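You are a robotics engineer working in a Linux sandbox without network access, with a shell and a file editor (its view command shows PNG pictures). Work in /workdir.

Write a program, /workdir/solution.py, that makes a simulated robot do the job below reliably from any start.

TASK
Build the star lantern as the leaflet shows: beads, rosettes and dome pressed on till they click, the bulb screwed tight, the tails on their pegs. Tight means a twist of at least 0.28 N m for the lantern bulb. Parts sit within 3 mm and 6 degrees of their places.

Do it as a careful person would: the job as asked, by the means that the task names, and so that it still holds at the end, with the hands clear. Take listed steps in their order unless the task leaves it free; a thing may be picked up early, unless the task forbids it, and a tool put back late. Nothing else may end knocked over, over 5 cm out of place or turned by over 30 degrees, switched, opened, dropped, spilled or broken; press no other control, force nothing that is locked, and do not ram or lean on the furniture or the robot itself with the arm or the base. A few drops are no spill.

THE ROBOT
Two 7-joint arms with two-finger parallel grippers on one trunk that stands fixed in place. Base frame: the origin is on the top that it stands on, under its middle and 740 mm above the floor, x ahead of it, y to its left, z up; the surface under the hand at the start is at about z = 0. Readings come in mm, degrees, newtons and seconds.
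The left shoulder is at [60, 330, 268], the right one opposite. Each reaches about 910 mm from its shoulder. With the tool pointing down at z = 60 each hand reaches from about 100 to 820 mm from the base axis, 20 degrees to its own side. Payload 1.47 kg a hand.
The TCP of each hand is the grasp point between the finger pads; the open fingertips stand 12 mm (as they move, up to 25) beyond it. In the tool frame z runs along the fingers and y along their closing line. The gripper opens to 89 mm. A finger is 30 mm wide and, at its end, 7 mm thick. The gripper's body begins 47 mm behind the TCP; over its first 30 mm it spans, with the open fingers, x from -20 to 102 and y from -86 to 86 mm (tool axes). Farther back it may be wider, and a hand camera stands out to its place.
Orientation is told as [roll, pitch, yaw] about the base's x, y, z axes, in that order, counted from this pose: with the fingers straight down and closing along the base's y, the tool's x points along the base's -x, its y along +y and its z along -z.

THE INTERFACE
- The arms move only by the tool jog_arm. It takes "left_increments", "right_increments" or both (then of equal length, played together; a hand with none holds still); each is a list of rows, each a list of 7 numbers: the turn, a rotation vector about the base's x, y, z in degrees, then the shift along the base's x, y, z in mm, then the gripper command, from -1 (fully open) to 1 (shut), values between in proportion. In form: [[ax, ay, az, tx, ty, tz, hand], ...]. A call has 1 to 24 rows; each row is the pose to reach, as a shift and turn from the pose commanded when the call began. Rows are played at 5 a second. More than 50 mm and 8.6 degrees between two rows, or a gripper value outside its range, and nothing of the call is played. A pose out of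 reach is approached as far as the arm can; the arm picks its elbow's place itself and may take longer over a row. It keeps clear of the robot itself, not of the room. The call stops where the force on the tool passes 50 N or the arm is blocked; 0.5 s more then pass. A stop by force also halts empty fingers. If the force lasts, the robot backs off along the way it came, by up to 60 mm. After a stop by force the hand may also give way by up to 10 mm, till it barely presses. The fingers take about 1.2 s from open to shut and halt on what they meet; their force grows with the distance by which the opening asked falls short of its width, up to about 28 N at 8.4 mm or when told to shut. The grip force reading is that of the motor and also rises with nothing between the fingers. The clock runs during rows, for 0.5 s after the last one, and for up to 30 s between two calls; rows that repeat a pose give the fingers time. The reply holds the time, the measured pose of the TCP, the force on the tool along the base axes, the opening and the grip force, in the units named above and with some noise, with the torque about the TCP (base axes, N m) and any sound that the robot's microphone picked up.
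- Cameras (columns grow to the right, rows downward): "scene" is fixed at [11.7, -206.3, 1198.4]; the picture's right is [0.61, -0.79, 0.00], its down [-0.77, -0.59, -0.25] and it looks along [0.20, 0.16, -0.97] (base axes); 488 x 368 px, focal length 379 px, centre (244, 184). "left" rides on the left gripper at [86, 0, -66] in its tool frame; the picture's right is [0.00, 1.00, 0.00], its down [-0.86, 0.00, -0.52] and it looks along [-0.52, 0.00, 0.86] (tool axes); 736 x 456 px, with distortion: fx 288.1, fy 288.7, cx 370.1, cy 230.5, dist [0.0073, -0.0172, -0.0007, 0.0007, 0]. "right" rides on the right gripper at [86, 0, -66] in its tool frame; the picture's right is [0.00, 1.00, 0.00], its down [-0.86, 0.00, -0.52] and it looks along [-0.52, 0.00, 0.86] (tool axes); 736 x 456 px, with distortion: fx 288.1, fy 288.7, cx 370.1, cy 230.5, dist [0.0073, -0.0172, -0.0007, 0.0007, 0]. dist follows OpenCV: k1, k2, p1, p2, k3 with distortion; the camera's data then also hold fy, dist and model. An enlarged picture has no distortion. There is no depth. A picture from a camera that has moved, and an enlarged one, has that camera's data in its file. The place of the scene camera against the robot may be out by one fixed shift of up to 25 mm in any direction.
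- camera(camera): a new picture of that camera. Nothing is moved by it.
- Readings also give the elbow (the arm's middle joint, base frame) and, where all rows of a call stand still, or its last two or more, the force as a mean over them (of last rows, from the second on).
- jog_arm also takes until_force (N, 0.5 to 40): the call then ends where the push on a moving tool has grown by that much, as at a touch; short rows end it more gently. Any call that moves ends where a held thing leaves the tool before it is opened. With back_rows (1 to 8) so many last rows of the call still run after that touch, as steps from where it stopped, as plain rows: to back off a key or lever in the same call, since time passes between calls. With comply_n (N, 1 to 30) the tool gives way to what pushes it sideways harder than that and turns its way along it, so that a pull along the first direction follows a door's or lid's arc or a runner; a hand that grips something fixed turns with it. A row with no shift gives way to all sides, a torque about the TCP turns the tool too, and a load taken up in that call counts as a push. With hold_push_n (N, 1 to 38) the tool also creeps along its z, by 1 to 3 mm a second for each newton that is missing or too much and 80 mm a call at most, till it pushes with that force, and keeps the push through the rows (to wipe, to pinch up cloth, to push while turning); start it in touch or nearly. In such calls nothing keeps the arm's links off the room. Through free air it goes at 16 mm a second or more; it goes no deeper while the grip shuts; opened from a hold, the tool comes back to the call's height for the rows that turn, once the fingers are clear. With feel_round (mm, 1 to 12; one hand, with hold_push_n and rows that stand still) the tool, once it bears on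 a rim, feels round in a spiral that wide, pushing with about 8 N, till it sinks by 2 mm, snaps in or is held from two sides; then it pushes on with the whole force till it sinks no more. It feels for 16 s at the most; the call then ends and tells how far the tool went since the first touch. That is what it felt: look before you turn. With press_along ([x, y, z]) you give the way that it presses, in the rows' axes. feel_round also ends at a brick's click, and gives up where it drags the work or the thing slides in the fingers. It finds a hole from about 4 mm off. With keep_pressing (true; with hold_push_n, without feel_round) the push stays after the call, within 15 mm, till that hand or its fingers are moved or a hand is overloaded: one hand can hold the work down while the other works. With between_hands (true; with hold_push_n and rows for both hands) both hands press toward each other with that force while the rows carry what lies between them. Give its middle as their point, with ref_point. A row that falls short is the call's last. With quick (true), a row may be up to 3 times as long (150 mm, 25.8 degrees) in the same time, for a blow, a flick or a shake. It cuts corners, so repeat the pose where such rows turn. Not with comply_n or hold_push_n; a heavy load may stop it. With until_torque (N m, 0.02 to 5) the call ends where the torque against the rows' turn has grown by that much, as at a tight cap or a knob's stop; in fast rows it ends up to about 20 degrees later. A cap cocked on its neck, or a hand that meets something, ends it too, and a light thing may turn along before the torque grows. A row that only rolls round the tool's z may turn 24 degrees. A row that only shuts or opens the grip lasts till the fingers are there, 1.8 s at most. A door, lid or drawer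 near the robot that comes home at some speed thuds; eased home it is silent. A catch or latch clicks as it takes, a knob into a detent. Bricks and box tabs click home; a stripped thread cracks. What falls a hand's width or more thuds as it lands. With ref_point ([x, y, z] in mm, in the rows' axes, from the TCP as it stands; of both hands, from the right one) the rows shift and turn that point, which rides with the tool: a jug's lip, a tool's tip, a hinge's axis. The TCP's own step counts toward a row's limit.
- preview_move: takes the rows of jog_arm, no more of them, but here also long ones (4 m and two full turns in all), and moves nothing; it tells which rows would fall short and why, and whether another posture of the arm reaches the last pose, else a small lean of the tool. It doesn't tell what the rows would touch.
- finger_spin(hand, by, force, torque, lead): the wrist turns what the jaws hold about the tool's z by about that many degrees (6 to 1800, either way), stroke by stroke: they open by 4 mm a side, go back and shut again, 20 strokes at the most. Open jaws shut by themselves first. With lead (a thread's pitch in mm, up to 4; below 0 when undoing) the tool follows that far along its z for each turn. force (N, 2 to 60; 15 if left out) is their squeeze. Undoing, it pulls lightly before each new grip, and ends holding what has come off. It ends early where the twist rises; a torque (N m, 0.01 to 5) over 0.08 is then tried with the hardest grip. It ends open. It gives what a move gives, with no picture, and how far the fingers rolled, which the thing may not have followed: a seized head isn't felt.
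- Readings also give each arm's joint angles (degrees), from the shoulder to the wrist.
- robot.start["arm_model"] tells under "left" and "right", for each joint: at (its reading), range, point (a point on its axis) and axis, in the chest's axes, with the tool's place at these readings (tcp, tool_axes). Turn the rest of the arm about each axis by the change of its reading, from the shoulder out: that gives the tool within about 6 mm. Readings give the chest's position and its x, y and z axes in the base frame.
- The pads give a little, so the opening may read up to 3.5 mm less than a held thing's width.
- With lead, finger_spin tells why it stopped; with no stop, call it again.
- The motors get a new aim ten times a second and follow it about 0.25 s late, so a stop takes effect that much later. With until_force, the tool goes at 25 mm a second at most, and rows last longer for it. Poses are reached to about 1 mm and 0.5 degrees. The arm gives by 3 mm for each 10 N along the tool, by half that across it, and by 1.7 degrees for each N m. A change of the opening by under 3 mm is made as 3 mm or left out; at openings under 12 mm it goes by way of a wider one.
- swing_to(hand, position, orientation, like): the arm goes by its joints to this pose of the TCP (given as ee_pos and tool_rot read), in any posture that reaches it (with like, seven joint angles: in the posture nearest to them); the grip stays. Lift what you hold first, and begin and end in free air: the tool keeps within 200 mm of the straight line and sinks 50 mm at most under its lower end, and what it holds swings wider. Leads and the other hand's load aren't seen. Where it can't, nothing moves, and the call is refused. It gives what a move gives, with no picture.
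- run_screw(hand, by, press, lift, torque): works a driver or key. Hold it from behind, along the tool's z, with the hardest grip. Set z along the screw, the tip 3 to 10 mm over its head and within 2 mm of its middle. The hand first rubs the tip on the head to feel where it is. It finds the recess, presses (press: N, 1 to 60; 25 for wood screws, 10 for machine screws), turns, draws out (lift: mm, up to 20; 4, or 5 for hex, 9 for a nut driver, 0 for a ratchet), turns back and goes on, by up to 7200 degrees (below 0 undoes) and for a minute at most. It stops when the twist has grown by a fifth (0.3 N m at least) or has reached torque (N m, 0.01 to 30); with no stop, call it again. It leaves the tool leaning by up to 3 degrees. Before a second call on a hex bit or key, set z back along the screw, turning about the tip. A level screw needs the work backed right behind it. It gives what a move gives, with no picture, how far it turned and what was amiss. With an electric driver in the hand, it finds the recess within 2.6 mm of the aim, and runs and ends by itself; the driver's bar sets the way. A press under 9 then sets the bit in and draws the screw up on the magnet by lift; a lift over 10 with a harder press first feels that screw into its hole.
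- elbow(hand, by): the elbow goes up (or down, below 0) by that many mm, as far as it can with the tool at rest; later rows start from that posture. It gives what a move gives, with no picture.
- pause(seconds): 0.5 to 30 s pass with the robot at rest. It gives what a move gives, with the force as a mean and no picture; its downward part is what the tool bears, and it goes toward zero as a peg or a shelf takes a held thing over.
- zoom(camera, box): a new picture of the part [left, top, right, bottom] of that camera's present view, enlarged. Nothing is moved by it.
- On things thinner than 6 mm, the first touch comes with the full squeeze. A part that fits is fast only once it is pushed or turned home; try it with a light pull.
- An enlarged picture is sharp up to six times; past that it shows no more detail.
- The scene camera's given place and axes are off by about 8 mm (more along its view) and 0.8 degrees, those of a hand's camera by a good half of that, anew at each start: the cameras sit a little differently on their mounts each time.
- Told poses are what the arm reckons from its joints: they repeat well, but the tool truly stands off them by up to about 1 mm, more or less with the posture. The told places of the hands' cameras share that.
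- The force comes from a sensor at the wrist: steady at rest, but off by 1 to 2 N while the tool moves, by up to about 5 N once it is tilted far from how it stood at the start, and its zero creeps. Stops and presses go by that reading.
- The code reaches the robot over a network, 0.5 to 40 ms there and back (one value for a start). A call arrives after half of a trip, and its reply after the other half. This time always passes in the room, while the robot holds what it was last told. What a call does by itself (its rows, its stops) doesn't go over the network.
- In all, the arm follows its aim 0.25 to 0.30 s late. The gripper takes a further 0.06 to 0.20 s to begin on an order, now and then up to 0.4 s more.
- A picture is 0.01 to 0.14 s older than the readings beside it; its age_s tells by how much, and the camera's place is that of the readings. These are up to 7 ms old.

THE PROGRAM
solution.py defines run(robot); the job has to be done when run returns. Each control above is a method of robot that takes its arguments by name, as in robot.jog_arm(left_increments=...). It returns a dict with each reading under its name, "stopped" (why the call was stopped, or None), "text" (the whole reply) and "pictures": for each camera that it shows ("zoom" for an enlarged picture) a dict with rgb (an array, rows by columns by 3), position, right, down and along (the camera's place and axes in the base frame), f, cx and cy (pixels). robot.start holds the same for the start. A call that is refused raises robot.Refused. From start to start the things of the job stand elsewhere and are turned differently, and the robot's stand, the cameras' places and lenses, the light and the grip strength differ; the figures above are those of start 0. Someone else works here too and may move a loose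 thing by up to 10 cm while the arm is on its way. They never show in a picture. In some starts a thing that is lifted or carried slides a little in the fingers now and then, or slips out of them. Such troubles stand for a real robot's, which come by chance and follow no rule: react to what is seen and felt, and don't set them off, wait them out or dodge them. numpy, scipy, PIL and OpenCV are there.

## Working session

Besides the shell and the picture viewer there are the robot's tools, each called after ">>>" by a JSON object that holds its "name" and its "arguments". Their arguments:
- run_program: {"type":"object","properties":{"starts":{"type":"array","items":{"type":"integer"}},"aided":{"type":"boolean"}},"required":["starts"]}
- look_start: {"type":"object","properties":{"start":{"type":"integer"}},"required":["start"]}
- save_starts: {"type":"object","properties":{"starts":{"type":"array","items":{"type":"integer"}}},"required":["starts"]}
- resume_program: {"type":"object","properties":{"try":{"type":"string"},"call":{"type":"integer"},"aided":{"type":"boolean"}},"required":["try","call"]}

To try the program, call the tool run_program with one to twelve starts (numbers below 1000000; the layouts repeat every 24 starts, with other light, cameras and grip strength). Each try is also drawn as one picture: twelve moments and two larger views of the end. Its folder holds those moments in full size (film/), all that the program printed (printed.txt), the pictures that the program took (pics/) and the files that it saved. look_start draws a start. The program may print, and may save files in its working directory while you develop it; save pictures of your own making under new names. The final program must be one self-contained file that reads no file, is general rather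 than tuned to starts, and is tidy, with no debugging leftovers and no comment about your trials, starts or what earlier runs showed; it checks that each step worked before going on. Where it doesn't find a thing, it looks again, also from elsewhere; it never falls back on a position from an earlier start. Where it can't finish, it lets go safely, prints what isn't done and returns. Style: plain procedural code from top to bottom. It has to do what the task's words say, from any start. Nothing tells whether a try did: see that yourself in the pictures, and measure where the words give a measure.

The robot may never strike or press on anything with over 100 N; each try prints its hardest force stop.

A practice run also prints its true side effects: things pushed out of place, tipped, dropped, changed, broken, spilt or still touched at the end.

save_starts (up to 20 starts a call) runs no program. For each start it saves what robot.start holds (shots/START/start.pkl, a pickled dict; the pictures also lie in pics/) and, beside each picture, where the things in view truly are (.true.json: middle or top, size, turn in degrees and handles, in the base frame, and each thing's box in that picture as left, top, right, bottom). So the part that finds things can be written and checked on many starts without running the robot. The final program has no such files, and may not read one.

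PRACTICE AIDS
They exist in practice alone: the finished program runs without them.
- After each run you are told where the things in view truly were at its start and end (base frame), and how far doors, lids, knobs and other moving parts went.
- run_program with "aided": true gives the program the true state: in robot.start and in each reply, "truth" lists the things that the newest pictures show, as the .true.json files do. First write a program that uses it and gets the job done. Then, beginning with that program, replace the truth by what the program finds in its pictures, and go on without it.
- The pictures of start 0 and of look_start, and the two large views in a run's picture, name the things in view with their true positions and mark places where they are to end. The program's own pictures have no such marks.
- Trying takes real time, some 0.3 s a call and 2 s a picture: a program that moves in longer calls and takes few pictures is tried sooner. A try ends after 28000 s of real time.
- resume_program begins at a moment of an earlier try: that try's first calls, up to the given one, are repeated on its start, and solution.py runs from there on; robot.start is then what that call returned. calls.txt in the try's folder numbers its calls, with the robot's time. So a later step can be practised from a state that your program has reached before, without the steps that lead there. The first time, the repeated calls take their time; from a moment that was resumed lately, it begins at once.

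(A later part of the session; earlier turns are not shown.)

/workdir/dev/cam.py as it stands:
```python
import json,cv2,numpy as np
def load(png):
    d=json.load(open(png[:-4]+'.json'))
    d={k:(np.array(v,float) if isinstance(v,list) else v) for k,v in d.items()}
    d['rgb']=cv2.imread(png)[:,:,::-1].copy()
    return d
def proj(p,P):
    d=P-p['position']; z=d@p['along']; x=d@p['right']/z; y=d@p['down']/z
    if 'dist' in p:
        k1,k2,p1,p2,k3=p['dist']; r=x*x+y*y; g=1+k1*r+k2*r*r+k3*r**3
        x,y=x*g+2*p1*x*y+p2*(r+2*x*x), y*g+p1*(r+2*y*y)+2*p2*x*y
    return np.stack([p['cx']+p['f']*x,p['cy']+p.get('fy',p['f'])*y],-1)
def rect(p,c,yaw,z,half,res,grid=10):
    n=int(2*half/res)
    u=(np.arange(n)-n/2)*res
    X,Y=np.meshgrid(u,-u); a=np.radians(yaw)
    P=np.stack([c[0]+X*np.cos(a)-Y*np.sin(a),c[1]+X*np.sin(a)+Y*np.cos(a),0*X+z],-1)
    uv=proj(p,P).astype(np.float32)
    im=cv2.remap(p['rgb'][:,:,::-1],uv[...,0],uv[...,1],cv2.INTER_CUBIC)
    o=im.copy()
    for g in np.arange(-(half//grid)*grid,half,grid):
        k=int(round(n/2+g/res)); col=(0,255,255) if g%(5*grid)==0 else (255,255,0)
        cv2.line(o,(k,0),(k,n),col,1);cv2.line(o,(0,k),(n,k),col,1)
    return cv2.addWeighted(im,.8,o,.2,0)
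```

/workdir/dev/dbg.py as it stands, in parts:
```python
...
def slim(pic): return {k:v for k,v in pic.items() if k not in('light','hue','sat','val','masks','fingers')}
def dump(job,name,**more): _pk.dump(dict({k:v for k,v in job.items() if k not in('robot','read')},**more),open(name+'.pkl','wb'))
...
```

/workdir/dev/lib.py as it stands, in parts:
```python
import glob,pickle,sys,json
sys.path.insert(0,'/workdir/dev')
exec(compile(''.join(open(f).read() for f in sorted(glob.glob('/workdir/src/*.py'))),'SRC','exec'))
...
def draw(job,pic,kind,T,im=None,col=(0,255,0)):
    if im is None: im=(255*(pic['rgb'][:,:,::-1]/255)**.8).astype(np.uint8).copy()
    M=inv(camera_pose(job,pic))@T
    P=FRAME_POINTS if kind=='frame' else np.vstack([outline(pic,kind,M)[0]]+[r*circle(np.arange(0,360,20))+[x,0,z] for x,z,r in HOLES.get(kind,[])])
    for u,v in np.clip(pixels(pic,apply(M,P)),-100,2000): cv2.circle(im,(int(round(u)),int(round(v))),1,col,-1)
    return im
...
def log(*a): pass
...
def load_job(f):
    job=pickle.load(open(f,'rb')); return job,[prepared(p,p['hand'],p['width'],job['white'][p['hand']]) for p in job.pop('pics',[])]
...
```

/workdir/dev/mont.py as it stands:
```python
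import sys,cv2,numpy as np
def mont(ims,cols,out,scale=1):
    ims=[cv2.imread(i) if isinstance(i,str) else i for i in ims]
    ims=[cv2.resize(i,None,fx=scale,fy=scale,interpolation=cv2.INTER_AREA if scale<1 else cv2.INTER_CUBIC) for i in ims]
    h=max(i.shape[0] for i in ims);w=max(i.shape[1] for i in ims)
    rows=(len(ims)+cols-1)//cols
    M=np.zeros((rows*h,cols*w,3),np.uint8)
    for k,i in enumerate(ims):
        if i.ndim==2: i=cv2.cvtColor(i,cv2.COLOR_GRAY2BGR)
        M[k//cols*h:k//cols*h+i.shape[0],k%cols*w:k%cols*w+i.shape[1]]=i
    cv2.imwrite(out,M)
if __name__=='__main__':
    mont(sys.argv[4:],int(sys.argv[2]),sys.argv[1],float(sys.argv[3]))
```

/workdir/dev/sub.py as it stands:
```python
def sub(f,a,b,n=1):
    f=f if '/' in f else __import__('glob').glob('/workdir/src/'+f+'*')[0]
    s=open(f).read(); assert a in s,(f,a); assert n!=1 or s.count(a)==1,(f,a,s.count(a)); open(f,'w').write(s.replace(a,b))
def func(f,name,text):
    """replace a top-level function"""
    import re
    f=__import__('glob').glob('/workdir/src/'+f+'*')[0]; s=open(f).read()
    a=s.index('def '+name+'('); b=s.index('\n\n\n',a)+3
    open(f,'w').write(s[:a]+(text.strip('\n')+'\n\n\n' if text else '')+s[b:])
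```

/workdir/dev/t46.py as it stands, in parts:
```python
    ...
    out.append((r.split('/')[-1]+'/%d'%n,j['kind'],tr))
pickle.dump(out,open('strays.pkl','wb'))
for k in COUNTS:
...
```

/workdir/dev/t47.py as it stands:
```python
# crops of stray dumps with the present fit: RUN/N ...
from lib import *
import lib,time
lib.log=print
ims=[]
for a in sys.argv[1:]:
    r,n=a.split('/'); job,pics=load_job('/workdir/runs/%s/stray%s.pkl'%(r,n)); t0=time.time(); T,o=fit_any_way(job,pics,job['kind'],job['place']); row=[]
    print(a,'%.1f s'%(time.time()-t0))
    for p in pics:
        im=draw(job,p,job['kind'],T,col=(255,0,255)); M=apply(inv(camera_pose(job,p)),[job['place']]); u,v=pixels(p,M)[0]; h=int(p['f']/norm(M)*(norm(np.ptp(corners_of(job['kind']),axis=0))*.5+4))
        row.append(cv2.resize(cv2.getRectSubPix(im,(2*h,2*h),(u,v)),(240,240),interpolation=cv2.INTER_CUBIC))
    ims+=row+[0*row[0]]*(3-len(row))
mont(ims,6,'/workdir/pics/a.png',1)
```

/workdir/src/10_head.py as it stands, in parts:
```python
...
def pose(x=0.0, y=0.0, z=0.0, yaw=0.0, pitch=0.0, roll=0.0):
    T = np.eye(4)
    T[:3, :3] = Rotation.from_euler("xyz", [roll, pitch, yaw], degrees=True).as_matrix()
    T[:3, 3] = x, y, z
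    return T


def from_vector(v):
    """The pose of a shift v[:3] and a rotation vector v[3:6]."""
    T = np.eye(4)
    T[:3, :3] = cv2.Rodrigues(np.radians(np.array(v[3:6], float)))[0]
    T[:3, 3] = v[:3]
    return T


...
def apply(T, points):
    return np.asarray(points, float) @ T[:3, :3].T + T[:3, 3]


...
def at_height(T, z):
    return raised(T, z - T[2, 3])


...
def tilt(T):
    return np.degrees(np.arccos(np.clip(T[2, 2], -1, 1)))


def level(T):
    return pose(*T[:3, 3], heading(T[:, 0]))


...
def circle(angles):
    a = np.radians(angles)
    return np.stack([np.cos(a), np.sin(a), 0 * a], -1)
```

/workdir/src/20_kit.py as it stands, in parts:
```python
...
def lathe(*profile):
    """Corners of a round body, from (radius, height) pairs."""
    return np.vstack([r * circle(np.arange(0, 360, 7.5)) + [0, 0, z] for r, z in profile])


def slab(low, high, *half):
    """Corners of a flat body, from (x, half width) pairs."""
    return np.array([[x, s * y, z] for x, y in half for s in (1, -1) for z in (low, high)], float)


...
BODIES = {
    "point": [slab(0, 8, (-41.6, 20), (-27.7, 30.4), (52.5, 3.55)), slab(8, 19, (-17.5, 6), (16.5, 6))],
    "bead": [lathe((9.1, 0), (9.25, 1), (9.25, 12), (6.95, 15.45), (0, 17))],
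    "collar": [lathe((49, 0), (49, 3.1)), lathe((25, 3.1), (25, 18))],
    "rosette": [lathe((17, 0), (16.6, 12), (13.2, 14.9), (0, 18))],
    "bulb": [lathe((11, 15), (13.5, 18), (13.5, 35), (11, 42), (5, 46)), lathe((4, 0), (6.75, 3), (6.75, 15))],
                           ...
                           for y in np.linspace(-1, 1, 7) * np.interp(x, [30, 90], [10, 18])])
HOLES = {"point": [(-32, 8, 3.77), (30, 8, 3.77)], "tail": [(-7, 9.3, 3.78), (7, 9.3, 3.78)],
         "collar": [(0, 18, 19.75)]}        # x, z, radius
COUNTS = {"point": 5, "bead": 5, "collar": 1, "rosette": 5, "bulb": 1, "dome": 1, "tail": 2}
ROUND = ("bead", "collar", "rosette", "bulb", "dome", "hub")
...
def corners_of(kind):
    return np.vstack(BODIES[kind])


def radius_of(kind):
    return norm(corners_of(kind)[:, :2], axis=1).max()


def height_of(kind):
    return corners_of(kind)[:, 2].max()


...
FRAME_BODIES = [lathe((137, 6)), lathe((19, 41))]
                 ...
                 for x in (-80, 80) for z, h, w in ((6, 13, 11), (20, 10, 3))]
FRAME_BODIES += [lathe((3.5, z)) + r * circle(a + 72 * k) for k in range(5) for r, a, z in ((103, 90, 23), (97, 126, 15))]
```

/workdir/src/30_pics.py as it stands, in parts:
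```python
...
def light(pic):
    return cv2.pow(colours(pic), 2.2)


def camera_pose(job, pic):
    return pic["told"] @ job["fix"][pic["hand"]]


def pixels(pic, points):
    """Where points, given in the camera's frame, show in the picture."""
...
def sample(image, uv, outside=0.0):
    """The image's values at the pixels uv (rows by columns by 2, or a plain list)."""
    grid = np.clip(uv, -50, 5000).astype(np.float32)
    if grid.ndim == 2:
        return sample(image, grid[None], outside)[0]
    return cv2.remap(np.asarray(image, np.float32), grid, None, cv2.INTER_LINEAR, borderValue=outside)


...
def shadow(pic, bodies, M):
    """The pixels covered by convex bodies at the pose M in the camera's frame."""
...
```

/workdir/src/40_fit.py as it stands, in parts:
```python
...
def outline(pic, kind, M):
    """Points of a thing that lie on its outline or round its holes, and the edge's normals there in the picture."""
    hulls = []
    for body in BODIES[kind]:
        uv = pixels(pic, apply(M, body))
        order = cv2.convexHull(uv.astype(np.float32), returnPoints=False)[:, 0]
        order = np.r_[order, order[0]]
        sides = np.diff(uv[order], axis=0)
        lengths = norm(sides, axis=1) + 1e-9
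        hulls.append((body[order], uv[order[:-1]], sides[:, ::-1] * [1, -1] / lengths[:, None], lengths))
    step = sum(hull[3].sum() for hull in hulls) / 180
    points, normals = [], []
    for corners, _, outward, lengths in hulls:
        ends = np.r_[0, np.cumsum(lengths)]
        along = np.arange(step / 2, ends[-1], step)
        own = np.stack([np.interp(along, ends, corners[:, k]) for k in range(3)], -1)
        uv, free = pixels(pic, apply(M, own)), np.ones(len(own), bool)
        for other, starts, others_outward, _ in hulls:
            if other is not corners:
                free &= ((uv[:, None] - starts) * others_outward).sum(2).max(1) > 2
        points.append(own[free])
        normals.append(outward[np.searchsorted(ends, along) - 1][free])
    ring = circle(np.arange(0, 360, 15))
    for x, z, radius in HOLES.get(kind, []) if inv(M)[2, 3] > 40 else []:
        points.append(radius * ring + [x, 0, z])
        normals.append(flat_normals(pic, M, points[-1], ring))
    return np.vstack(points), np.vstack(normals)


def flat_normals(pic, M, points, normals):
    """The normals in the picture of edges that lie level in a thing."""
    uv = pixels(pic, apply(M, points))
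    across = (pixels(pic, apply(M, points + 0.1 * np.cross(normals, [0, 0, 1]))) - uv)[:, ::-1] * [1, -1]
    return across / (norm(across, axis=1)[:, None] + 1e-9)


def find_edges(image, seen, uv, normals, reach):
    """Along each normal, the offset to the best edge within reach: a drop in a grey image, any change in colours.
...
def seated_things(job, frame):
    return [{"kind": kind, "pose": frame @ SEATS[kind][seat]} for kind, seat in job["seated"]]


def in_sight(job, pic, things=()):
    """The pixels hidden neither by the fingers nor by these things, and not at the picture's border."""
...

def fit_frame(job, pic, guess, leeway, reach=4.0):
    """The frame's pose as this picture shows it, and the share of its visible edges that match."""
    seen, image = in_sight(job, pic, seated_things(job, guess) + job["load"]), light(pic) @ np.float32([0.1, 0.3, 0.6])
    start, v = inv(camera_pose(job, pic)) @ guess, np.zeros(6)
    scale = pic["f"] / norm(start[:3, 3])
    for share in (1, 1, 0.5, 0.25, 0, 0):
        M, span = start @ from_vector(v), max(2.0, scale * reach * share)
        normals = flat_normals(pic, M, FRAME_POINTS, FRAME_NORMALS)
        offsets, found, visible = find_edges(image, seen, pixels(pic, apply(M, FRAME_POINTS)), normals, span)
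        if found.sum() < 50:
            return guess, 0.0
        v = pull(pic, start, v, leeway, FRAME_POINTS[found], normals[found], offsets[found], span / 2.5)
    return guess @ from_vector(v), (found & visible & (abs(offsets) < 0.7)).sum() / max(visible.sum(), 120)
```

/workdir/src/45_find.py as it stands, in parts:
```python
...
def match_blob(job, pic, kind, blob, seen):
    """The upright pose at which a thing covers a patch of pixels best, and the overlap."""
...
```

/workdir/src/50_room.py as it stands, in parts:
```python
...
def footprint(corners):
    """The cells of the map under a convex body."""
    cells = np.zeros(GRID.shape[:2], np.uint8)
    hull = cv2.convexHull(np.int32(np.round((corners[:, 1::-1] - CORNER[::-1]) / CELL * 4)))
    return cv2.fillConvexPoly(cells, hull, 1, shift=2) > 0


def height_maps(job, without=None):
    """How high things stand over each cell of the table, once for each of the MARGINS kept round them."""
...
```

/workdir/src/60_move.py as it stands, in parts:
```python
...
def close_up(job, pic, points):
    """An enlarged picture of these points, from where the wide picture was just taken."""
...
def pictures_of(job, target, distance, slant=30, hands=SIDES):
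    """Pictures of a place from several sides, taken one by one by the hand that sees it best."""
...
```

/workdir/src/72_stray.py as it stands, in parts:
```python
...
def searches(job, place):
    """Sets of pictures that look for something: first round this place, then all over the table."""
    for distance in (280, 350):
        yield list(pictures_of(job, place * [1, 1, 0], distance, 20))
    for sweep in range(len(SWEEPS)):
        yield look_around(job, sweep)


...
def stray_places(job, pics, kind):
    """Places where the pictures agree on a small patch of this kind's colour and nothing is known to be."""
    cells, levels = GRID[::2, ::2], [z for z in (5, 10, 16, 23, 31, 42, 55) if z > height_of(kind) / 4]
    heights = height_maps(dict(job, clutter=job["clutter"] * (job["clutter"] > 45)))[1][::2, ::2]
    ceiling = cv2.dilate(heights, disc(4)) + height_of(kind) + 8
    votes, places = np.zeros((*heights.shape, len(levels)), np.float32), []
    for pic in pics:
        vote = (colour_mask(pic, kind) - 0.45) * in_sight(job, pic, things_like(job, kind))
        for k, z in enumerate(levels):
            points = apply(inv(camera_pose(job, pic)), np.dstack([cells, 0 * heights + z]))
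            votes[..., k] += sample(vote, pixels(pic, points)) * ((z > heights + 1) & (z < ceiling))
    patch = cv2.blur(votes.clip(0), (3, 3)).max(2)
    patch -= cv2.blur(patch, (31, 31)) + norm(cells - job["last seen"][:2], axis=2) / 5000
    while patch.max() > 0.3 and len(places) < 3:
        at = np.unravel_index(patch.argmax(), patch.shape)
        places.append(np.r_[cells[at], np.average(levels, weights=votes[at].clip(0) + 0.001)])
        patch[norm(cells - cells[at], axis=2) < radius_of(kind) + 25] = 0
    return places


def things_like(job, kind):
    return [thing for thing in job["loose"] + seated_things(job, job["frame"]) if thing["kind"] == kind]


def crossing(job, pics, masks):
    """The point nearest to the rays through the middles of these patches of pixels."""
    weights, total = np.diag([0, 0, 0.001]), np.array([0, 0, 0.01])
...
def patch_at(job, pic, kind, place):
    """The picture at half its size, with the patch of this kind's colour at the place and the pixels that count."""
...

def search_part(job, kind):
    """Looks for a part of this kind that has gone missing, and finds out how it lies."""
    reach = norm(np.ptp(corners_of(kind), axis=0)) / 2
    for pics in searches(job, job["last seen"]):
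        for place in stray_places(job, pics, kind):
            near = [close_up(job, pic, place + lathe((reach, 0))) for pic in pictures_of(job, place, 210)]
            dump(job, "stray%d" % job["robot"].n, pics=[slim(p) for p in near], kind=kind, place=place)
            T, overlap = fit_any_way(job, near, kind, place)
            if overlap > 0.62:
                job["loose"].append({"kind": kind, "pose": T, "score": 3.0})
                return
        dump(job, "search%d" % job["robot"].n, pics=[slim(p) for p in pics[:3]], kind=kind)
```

View /workdir/pics/a.png

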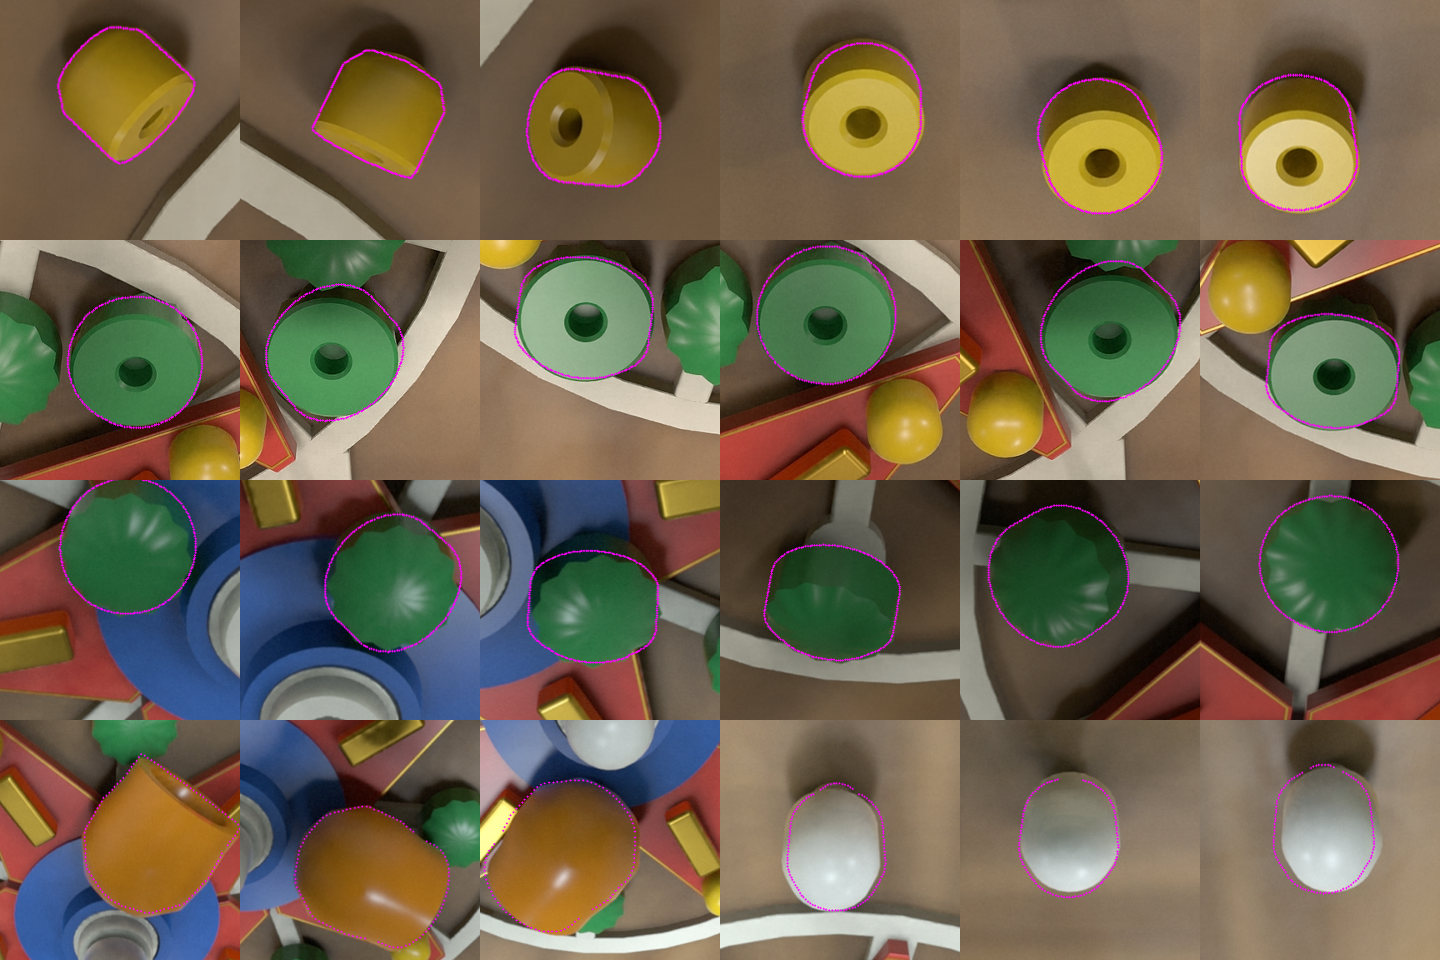

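```bash
cd /workdir && cp -r src src_bak5 && cat > /tmp/e.py <<'E'
import sys; sys.path.insert(0,'/workdir/dev')
from sub import *
sub('20','''HOLES = {"point": [(-32, 8, 3.77), (30, 8, 3.77)], "tail": [(-7, 9.3, 3.78), (7, 9.3, 3.78)],
         "collar": [(0, 18, 19.75)]}        # x, z, radius''','''# The x, z and radius of the round edges on a part's top or, at a z of 0, on its underside.
HOLES = {"point": [(-32, 8, 3.77), (30, 8, 3.77)], "tail": [(-7, 9.3, 3.78), (7, 9.3, 3.78)],
         "collar": [(0, 18, 19.75), (0, 0, 20.5)], "bead": [(0, 0, 3.6), (0, 0, 8.2)], "rosette": [(0, 0, 5.3), (0, 0, 16)]}''')
sub('40','''    for x, z, radius in HOLES.get(kind, []) if inv(M)[2, 3] > 40 else []:
        points.append(radius * ring + [x, 0, z])
        normals.append(flat_normals(pic, M, points[-1], ring))
''','''    for x, z, radius in HOLES.get(kind, []):
        if inv(M)[2, 3] * (1 if z else -1) > 40:
            points.append(radius * ring + [x, 0, z])
            normals.append(flat_normals(pic, M, points[-1], ring))
''')
E
python3 /tmp/e.py; cd dev; sed -i 's/P=FRAME_POINTS if kind==.frame. else .*/P=FRAME_POINTS if kind=="frame" else outline(pic,kind,M)[0]/' lib.py
cat > t48.py <<'E'
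# experiment: joint edge fit
from lib import *
import lib,time
def fit_views(job, pics, kind, T):
    middle = pose(z=height_of(kind) / 2)
    views = [(pic, light(pic), in_sight(job, pic), inv(camera_pose(job, pic))) for pic in pics]
    for reach in (2.5, 2, 2, 1.5, 1, 1, 0.6, 0.6):
        slopes, misses, shown = [], [], 0
        for pic, image, seen, to_camera in views:
            M = to_camera @ T
            scale, (points, normals) = pic["f"] / norm(M[:3, 3]), outline(pic, kind, M)
            uv = pixels(pic, apply(M, points))
            offsets, found, visible = find_edges(image, seen, uv, normals, max(2, reach * scale))
            moved = np.stack([pixels(pic, apply(M @ middle @ from_vector(e) @ inv(middle), points)) for e in np.eye(6)])
            slopes.append(((moved - uv) * normals).sum(2).T[found] / scale)
            misses.append(offsets[found] / scale)
            shown += visible.sum()
        slopes, misses, v = np.vstack(slopes), np.hstack(misses), np.zeros(6)
        for width in (1.5, 1, 0.5, 0.5):
            weighted = slopes.T / (1 + ((misses - slopes @ v) / width / reach) ** 2) ** 2
            v = np.linalg.solve(weighted @ slopes + np.diag([1,1,1,.02,.02,.02]), weighted @ misses)
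        T = T @ middle @ from_vector(v) @ inv(middle)
    return T, (abs(misses) < max(0.3,1/scale)).sum() / max(shown, 100)
def cands(job,pics,kind,place):
    views = [view for view in (patch_at(job, pic, kind, place) for pic in pics) if view["patch"].sum() > 50]
    middle = (corners_of(kind).max(0) + corners_of(kind).min(0)) / 2
    def covers(T):
        return [shadow(view, BODIES[kind], inv(camera_pose(job, view)) @ T) & view["seen"] for view in views]
    def overlap(T):
        return np.mean([np.count_nonzero(cover & view["patch"]) / np.count_nonzero(cover | view["patch"]) for cover, view in zip(covers(T), views)])
    def centred(T):
        shown = covers(T)
        return pose(*aim - crossing(job, views, shown)) @ T if all(map(np.any, shown)) else T
    if len(views) < min(2, max(len(pics), 1)): return []
    aim = crossing(job, views, [view["patch"] for view in views])
    slants = [(pitch, 0) for pitch in range(0, 181, 30)] if kind in ROUND else [(0, 0), (25, 0), (-25, 0), (0, 40),(0, -40), (0, 180)]
    tried = [max((centred(pose(*aim, yaw, *slant) @ pose(*-middle)) for yaw in range(0, 360, 15)), key=overlap) for slant in slants]
    tried += [match_blob(job, view, kind, view["patch"], view["seen"])[0] for view in views]
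    out=[]
    for T in tried:
        T,m=fit_views(job,pics,kind,T); out.append((T,m,overlap(T),apply(T,corners_of(kind))[:,2].min()))
    return out
if __name__=='__main__':
    tr={a:t for a,k,t in pickle.load(open('strays.pkl','rb'))}
    for a in sys.argv[1:]:
        r,n=a.split('/'); job,pics=load_job('/workdir/runs/%s/stray%s.pkl'%(r,n)); t0=time.time()
        c=cands(job,pics,job['kind'],job['place'])
        print(a,job['kind'],tr.get(a) and tr[a][1],'%.0fs'%(time.time()-t0),*['t%.0f m%.2f o%.2f l%.0f |'%(tilt(T),m,o,l) for T,m,o,l in sorted(c,key=lambda c:-c[1]-c[2])[:5]])
E
python3 t48.py 035_start21/225 035_start23/300 035_start20/539 035_start20/565 035_start15/432 035_start16/485 035_start15/1271 035_start15/1034 035_start15/827 035_start15/894 035_start21/699 034_start106/544 035_start12/840 035_start16/903 035_start15/118 035_start21/88 035_start20/363
```

```text
035_start21/225 bead 126 1s t127 m0.73 o0.96 l-0 | t127 m0.73 o0.96 l-0 | t54 m0.56 o0.91 l-2 | t39 m0.54 o0.90 l-2 | t45 m0.51 o0.91 l-1 |
035_start23/300 bead 180 1s t3 m0.80 o0.69 l4 | t177 m0.80 o0.69 l0 | t77 m0.63 o0.66 l-0 | t86 m0.56 o0.67 l1 | t122 m0.52 o0.66 l0 |
035_start20/539 rosette 177 1s t3 m0.67 o0.90 l5 | t178 m0.62 o0.92 l-1 | t6 m0.58 o0.90 l4 | t29 m0.56 o0.92 l1 | t7 m0.52 o0.89 l3 |
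035_start20/565 rosette 180 1s t4 m0.68 o0.90 l4 | t5 m0.63 o0.90 l4 | t32 m0.55 o0.90 l0 | t178 m0.54 o0.92 l-1 | t149 m0.43 o0.89 l1 |
035_start15/432 rosette 8 1s t9 m0.50 o0.86 l15 | t172 m0.44 o0.87 l11 | t32 m0.40 o0.89 l12 | t50 m0.42 o0.86 l7 | t147 m0.34 o0.88 l13 |
035_start16/485 rosette 26 1s t26 m0.63 o0.96 l6 | t156 m0.44 o0.94 l6 | t9 m0.36 o0.90 l9 | t58 m0.33 o0.87 l1 | t135 m0.30 o0.90 l2 |
035_start15/1271 dome None 1s t85 m0.67 o0.84 l14 | t92 m0.46 o0.83 l14 | t147 m0.41 o0.76 l14 | t59 m0.31 o0.83 l9 | t175 m0.34 o0.78 l9 |
035_start15/1034 bulb None 1s t0 m0.71 o0.58 l0 | t0 m0.71 o0.58 l0 | t138 m0.23 o0.54 l21 | t131 m0.26 o0.51 l21 | t169 m0.14 o0.49 l23 |
035_start15/827 bulb None 1s t88 m0.59 o0.87 l-0 | t69 m0.47 o0.85 l-2 | t172 m0.47 o0.75 l-4 | t118 m0.40 o0.81 l-1 | t140 m0.41 o0.74 l-2 |
035_start15/894 bulb None 1s t90 m0.66 o0.85 l1 | t63 m0.46 o0.87 l-2 | t145 m0.49 o0.79 l1 | t129 m0.44 o0.82 l-0 | t29 m0.33 o0.78 l-6 |
035_start21/699 bulb None 1s t180 m0.95 o0.74 l-0 | t0 m0.76 o0.74 l-7 | t0 m0.75 o0.74 l-7 | t167 m0.44 o0.74 l-2 | t20 m0.42 o0.75 l-8 |
034_start106/544 tail None 1s t1 m0.72 o0.75 l-1 | t1 m0.72 o0.75 l-1 | t3 m0.27 o0.36 l-3 | t176 m0.18 o0.41 l21 | t37 m0.19 o0.39 l19 |
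035_start12/840 tail 0 1s t1 m0.88 o0.76 l0 | t1 m0.88 o0.76 l0 | t23 m0.24 o0.38 l2 | t26 m0.21 o0.34 l5 | t10 m0.19 o0.36 l-2 |
035_start16/903 tail 0 1s t4 m0.65 o0.70 l-2 | t2 m0.62 o0.69 l-1 | t8 m0.29 o0.35 l-3 | t26 m0.29 o0.32 l2 | t3 m0.25 o0.28 l28 |
035_start15/118 point 14 1s t175 m0.45 o0.89 l-4 | t14 m0.40 o0.89 l-1 | t4 m0.40 o0.84 l-1 | t4 m0.33 o0.89 l3 | t5 m0.33 o0.88 l4 |
035_start21/88 point 18 1s t172 m0.59 o0.89 l-5 | t11 m0.37 o0.91 l0 | t22 m0.39 o0.84 l-10 | t3 m0.37 o0.82 l1 | t38 m0.37 o0.80 l-6 |
035_start20/363 collar 22 1s t21 m0.94 o0.99 l-1 | t157 m0.72 o0.97 l-5 | t166 m0.34 o0.92 l-2 | t13 m0.34 o0.92 l7 | t3 m0.27 o0.75 l-1 |
```

```bash
cd /workdir/dev && cat > t49.py <<'E'
from t48 import *
ims=[]
for a in sys.argv[1:]:
    r,n,want=a.split('/'); job,pics=load_job('/workdir/runs/%s/stray%s.pkl'%(r,n)); kind=job['kind']
    T,m,o,l=min(cands(job,pics,kind,job['place']),key=lambda c:abs(tilt(c[0])-float(want))); row=[]
    for p in pics:
        im=draw(job,p,job['kind'],T,col=(255,0,255)); M=apply(inv(camera_pose(job,p)),[job['place']]); u,v=pixels(p,M)[0]; h=int(p['f']/norm(M)*(norm(np.ptp(corners_of(job['kind']),axis=0))*.5+4))
        row.append(cv2.resize(cv2.getRectSubPix(im,(2*h,2*h),(u,v)),(400,400),interpolation=cv2.INTER_CUBIC))
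        if float(want)>170:
            rs=np.arange(0,radius_of(kind)+1,.25); M=inv(camera_pose(job,p))@T
            prof=np.array([np.median(sample(p['rgb'].mean(2),pixels(p,apply(M,r*circle(np.arange(0,360,10)))))) for r in rs]); d=np.diff(prof)
            print(kind,[(rs[i]+.125,round(d[i])) for i in range(1,len(d)-1) if abs(d[i])>4 and abs(d[i])>=max(abs(d[i-1]),abs(d[i+1]))],prof[[0,8,24]])
    ims+=row
mont(ims,3,'/workdir/pics/a.png',1)
E
python3 t49.py 035_start23/300/180 035_start20/539/180 035_start21/88/18
```

```text
bead [(np.float64(2.125), 6), (np.float64(2.625), 34), (np.float64(3.375), 12), (np.float64(3.875), 16), (np.float64(8.625), -10), (np.float64(9.375), -15)] [ 39.05  38.8  133.58]
bead [(np.float64(2.625), 41), (np.float64(3.875), 20), (np.float64(8.625), -13), (np.float64(9.125), -9)] [ 25.    34.18 131.73]
bead [(np.float64(2.625), 46), (np.float64(3.875), 30), (np.float64(7.875), -5), (np.float64(8.625), -25)] [ 27.65  33.27 174.42]
rosette [(np.float64(4.375), 20), (np.float64(5.125), 8), (np.float64(16.875), -11), (np.float64(17.375), -7)] [14.54 15.08 67.23]
rosette [(np.float64(4.125), 23), (np.float64(5.375), 24), (np.float64(16.125), -22), (np.float64(16.875), -10)] [12.31 18.52 88.99]
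rosette [(np.float64(3.625), 18), (np.float64(4.625), 5), (np.float64(5.375), 57), (np.float64(15.125), -14), (np.float64(16.125), -11), (np.float64(16.875), -27)] [ 16.83  14.57 129.27]
```

View /workdir/pics/a.png

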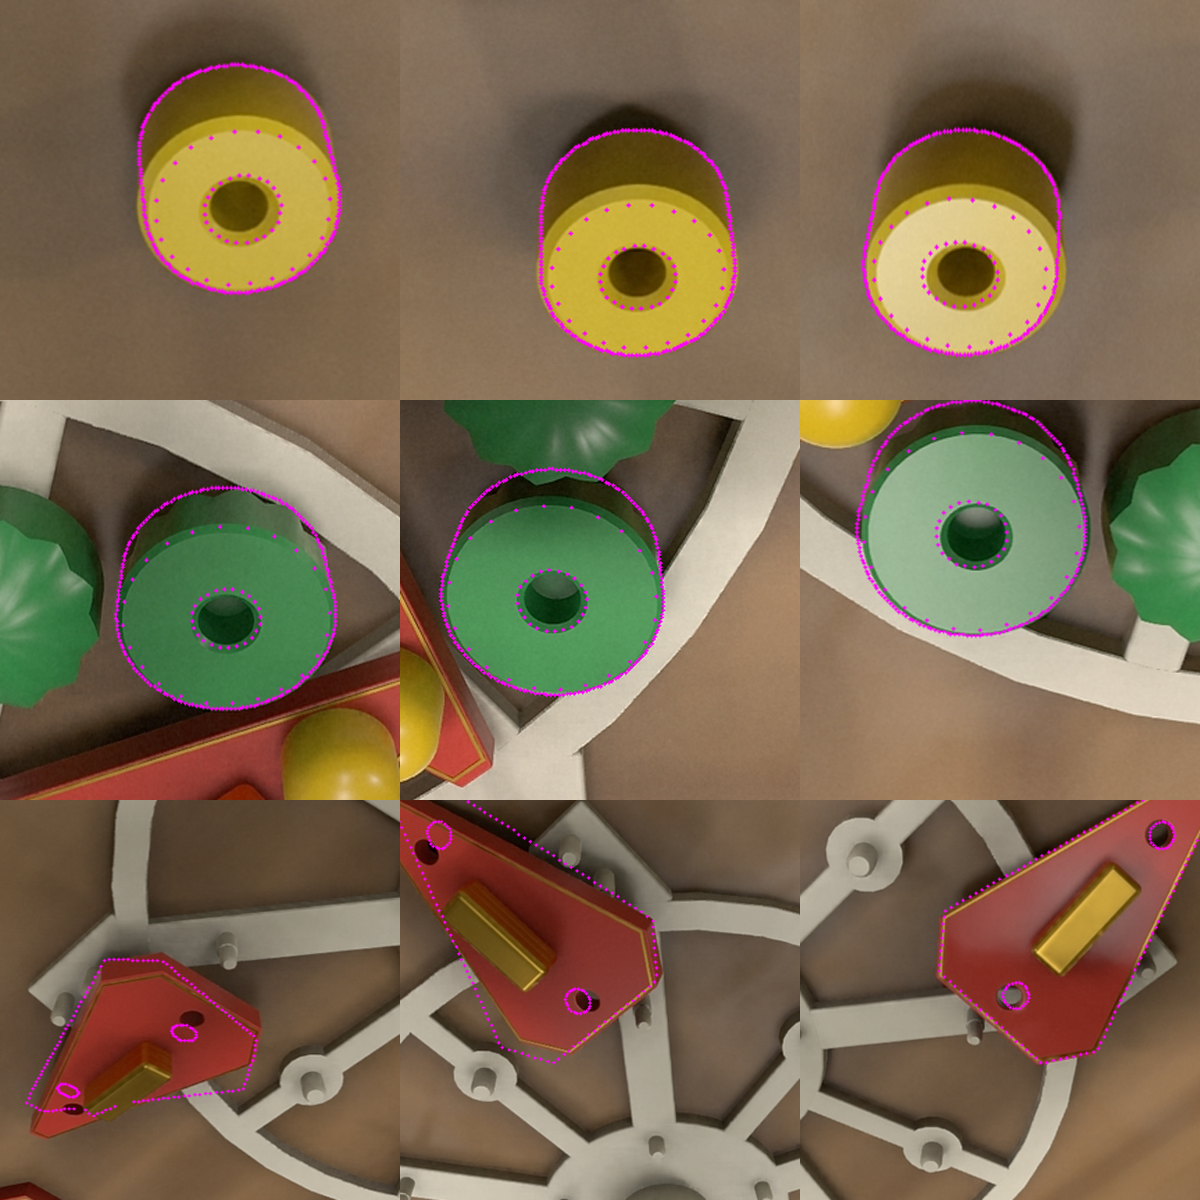

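```bash
cd /workdir && cp src_bak5/20_kit.py src_bak5/40_fit.py src/ && cat > /tmp/e.py <<'E'
import sys; sys.path.insert(0,'/workdir/dev')
from sub import *
sub('40','''def fit_frame(''','''def fit_views(job, pics, kind, T):
    """The pose near T that lays a part's outline on the edges in all these pictures, and the share that matches."""
    middle = pose(z=height_of(kind) / 2)
    views = [(pic, light(pic), in_sight(job, pic)) for pic in pics]
    for reach in (2.5, 2, 2, 1.5, 1, 1, 0.6, 0.6):
        slopes, misses, shown, v = [], [], 0, np.zeros(6)
        for pic, image, seen in views:
            M = inv(camera_pose(job, pic)) @ T
            points, normals = outline(pic, kind, M)
            uv, scale = pixels(pic, apply(M, points)), pic["f"] / norm(M[:3, 3])
            offsets, found, visible = find_edges(image, seen, uv, normals, max(2.0, reach * scale))
            moved = np.array([pixels(pic, apply(M @ middle @ from_vector(e) @ inv(middle), points)) for e in np.eye(6)])
            slopes.append(((moved - uv) * normals).sum(2).T[found] / scale)
            misses.append(offsets[found] / scale)
            shown += visible.sum()
        slopes, misses = np.vstack(slopes), np.hstack(misses)
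        for width in (1.5 * reach, reach, reach / 2, reach / 2):
            weighted = slopes.T / (1 + ((misses - slopes @ v) / width) ** 2) ** 2
            v = np.linalg.solve(weighted @ slopes + np.diag([1, 1, 1, 0.02, 0.02, 0.02]), weighted @ misses)
        T = T @ middle @ from_vector(v) @ inv(middle)
    return T, (abs(misses) < 0.35).sum() / max(shown, 100)


def fit_frame(''')
sub('20','''for r, a, z in ((103, 90, 23), (97, 126, 15))]
''','''for r, a, z in ((103, 90, 23), (97, 126, 15))]
BODIES["frame"] = FRAME_BODIES[1:] + [apply(pose(yaw=angle), slab(0, 6, (inner, half), (137, half)))
                                      for step, inner, half in ((9, 127, 11), (36, 50, 5)) for angle in range(18, 378, step)]
''')
func('72','things_like','''def things_like(job, kind):
    """The known things that have this kind's colour."""
    if kind == "bulb":
        return [{"kind": "frame", "pose": job["frame"]}]
    return [thing for thing in job["loose"] + seated_things(job, job["frame"]) if thing["kind"] == kind]
''')
func('72','fit_any_way','''def hole_shown(job, pic, kind, T):
    """1 if the picture shows the dark hole under a bead or rosette at T, -1 if it should but doesn't, else 0."""
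    M = inv(camera_pose(job, pic)) @ T
    if kind not in ("bead", "rosette") or inv(M)[2, 3] > -0.6 * norm(M[:3, 3]):
        return 0
    hole, face = (np.median(sample(pic["rgb"][..., 1], pixels(pic, apply(M, lathe((r, 0)))))) for r in (1.5, 6.8))
    return 1 if hole < 0.55 * face else -1


def fit_any_way(job, pics, kind, place):
    """The pose of a part at this place, whichever way up it lies, or None if the pictures show no such part there."""
    views = [view for view in (patch_at(job, pic, kind, place) for pic in pics) if view["patch"].sum() > 50]
    middle = (corners_of(kind).max(0) + corners_of(kind).min(0)) / 2

    def covers(T):
        return [shadow(view, BODIES[kind], inv(camera_pose(job, view)) @ T) & view["seen"] for view in views]

    def overlap(T):
        return np.mean([np.count_nonzero(cover & view["patch"]) / np.count_nonzero(cover | view["patch"])
                        for cover, view in zip(covers(T), views)])

    def centred(T):
        shown = covers(T)
        return pose(*aim - crossing(job, views, shown)) @ T if all(map(np.any, shown)) else T

    def afloat(T):
        lowest = apply(T, corners_of(kind))[:, 2].min()
        return max(-lowest, lowest - ground, 1)

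    def refined(T):
        for step in (4, 2, 2, 2, 1, 1, 1):
            for change in np.diag([1, 1, 1, 4, 4, 4]) * step:
                about = pose(*apply(T, middle))
                T = max((about @ from_vector(s * change) @ inv(about) @ T for s in (0, 1, -1)),
                        key=lambda T: overlap(T) - 0.01 * afloat(T))
        return T

    def score(T, match):
        holes = np.mean([hole_shown(job, pic, kind, T) for pic in pics])
        return overlap(T) + match - 0.04 * afloat(T) + 0.4 * holes - tilt(T) / 2000

    if len(views) < min(2, max(len(pics), 1)):
        return None
    aim = crossing(job, views, [view["patch"] for view in views])
    below = footprint(aim + lathe((radius_of(kind) + 5, 0)))
    ground = height_maps(dict(job, clutter=0 * job["clutter"]))[0][below].max(initial=0)
    slants = [(0, 0), (25, 0), (-25, 0), (0, 40), (0, -40), (0, 180)]
    tried = [max((centred(pose(*aim, yaw, *slant) @ pose(*-middle)) for yaw in range(0, 360, 15)), key=overlap)
             for slant in ([(pitch, 0) for pitch in range(0, 181, 30)] if kind in ROUND else slants)]
    tried.append(max((match_blob(job, view, kind, view["patch"], view["seen"])[0] for view in views), key=overlap))
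    T, match = max((fit_views(job, pics, kind, T) for T in [*tried, *map(refined, tried)]), key=lambda fit: score(*fit))
    log("anyway", kind, T[:3, 3], tilt(T), overlap(T), match, len(views))
    if overlap(T) < 0.45 or overlap(T) + match < 1.05:
        return None
    return at_height(level(T @ pose(*middle)) @ pose(*-middle), 0) if tilt(T) < 6 and T[2, 3] < 3.5 else T
''')
func('72','search_part','''def search_part(job, kind):
    """Looks for a part of this kind that has gone missing, and finds out how it lies."""
    reach = norm(np.ptp(corners_of(kind), axis=0)) / 2
    for pics in searches(job, job["last seen"]):
        for place in stray_places(job, pics, kind):
            near = [close_up(job, pic, place + lathe((reach, 0))) for pic in pictures_of(job, place, 210)]
            dump(job, "stray%d" % job["robot"].n, pics=[slim(p) for p in near], kind=kind, place=place)
            T = fit_any_way(job, near, kind, place)
            if T is not None:
                job["loose"].append({"kind": kind, "pose": T, "score": 3.0})
                return
        dump(job, "search%d" % job["robot"].n, pics=[slim(p) for p in pics[:3]], kind=kind)
''')
E
python3 /tmp/e.py; cd dev; cat > t50.py <<'E'
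# all stray dumps against truth
from lib import *
import lib,time
L=[]
lib.log=lambda *a:L.append(a)
S=pickle.load(open('strays.pkl','rb'))
for kind in sys.argv[1:]:
    out=[]; good=[]; t0=time.time(); N=0
    for a,k,tr in S:
        if k!=kind or (a.startswith('035_start23') and k=='bead' and int(a.split('/')[1])>450): continue
        r,n=a.split('/'); job,pics=load_job('/workdir/runs/%s/stray%s.pkl'%(r,n)); L.clear(); N+=1
        T=fit_any_way(job,pics,k,job['place']); name=a[1:].replace('_start','s')
        if not L: out.append(name+' noview'); continue
        _,_,p,t,o,m,v=L[0]; d='t%.0f z%.0f o%.2f m%.2f'%(t,p[2],o,m)
        if T is None: out.append('%s NONE(%s)%s'%(name,d,' TRUE' if tr else ''))
        elif tr is None: out.append('%s ?%s'%(name,d)) if t>6 or o+m<1.3 or p[2]>3 else good.append(o+m)
        elif abs(t-tr[1])>5 or o+m<1.3: out.append('%s BAD true%d %s'%(name,tr[1],d))
        else: good.append(o+m)
    print(kind,'good',len(good),'%.1fs'%((time.time()-t0)/N),' | '.join(out).replace('0.','.'),flush=True)
E
export OMP_NUM_THREADS=1 OPENBLAS_NUM_THREADS=1; (python3 t50.py point bead bulb > /tmp/a.txt 2>&1 &  python3 t50.py collar dome tail rosette > /tmp/b.txt 2>&1; wait); cat /tmp/a.txt /tmp/b.txt
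```

```text
point good 25 1.5s 34s102/129 noview | 34s102/137 noview | 34s102/149 NONE(t30 z9 o.09 m.10) | 27s72/100 noview
bead good 26 1.9s 27s75/185 NONE(t53 z20 o.46 m.36)
bulb good 7 1.5s 35s15/1044 noview | 35s15/1048 NONE(t66 z25 o.35 m.24) | 35s15/1072 NONE(t66 z27 o.35 m.24) | 35s15/1083 noview | 35s15/1136 noview | 35s15/1142 NONE(t60 z3 o.58 m.35) | 35s15/827 ?t88 z13 o.87 m.71 | 35s15/858 ?t90 z15 o.83 m.94 | 35s15/894 ?t90 z14 o.85 m.72 | 35s15/927 ?t90 z15 o.82 m.96 | 35s15/964 ?t90 z14 o.85 m.75 | 35s15/997 ?t90 z15 o.82 m.92 | 35s16/604 ?t90 z14 o.82 m.79 | 35s16/633 ?t90 z14 o.84 m.86 | 35s16/659 ?t90 z13 o.83 m.89 | 35s16/692 ?t90 z14 o.77 m.96 | 35s16/724 ?t90 z14 o.77 m.73 | 35s18/573 ?t89 z13 o.88 m.96 | 35s18/605 NONE(t33 z3 o.10 m.24) | 35s18/615 ?t130 z38 o.76 m.44 | 35s18/638 noview | 35s18/662 ?t163 z48 o.66 m.40 | 35s18/687 noview | 35s18/705 NONE(t60 z24 o.30 m.23) | 35s18/716 NONE(t90 z14 o.28 m.24) | 35s18/728 ?t177 z58 o.80 m.51 | 35s18/754 ?t176 z48 o.78 m.46 | 35s18/780 noview | 35s18/802 NONE(t103 z20 o.21 m.28) | 35s18/813 NONE(t87 z12 o.31 m.23) | 35s20/836 ?t150 z42 o.78 m.55 | 35s20/868 ?t90 z13 o.85 m.98 | 35s21/688 noview | 35s21/699 ?t180 z46 o.74 m.96 | 35s21/731 ?t90 z14 o.83 m.85 | 35s21/762 ?t90 z14 o.82 m.92 | 35s21/797 noview | 35s21/822 noview | 35s21/848 ?t154 z55 o.73 m.47 | 35s21/878 ?t50 z16 o.76 m.51 | 35s21/903 ?t13 z4 o.73 m.46 | 35s22/504 ?t90 z14 o.84 m.97 | 35s22/538 ?t90 z14 o.85 m.95 | 35s22/568 noview
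collar good 5 1.8s 
dome good 5 1.6s 35s12/715 ?t84 z23 o.92 m.96 | 35s15/1271 ?t85 z38 o.84 m.73 | 35s16/820 ?t64 z33 o.92 m.85 | 35s20/959 noview | 35s20/970 ?t84 z23 o.95 m.98 | 35s22/636 ?t87 z37 o.83 m.98
tail good 13 1.6s 35s12/851 noview
rosette good 60 1.7s 34s101/278 noview | 34s106/279 noview | 34s106/313 ?t88 z17 o.92 m.71 | 35s12/461 ?t37 z11 o.93 m.86 | 35s12/492 ?t92 z17 o.96 m.84 | 35s18/412 ?t178 z16 o.95 m.79 | 35s18/444 ?t88 z16 o.95 m.82 | 35s20/467 ?t15 z4 o.95 m.73 | 35s20/618 ?t178 z17 o.92 m.72 | 35s20/676 BAD true0 t9 z7 o.95 m.56 | 27s80/263 noview
```

```bash
cd /workdir/dev && sed -i 's/T,o=fit_any_way(job,pics,job\[.kind.\],job\[.place.\]); row=\[\]/T=fit_any_way(job,pics,job["kind"],job["place"]); row=[]/; s/im=draw(job,p,job\[.kind.\],T,col=(255,0,255));/im=draw(job,p,job["kind"],pose(9000) if T is None else T,col=(255,0,255)); v=patch_at(job,p,job["kind"],job["place"]); cv2.drawContours(im,[2*c for c in cv2.findContours(np.uint8(v["patch"]),cv2.RETR_LIST,cv2.CHAIN_APPROX_NONE)[0]],-1,(0,255,255),1);/' t47.py && python3 t47.py 035_start18/615 035_start20/836 035_start21/878 035_start15/1142 034_start106/313 035_start12/461 035_start18/412 027_start75/185 >/dev/null
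```

```text
(no output)
```

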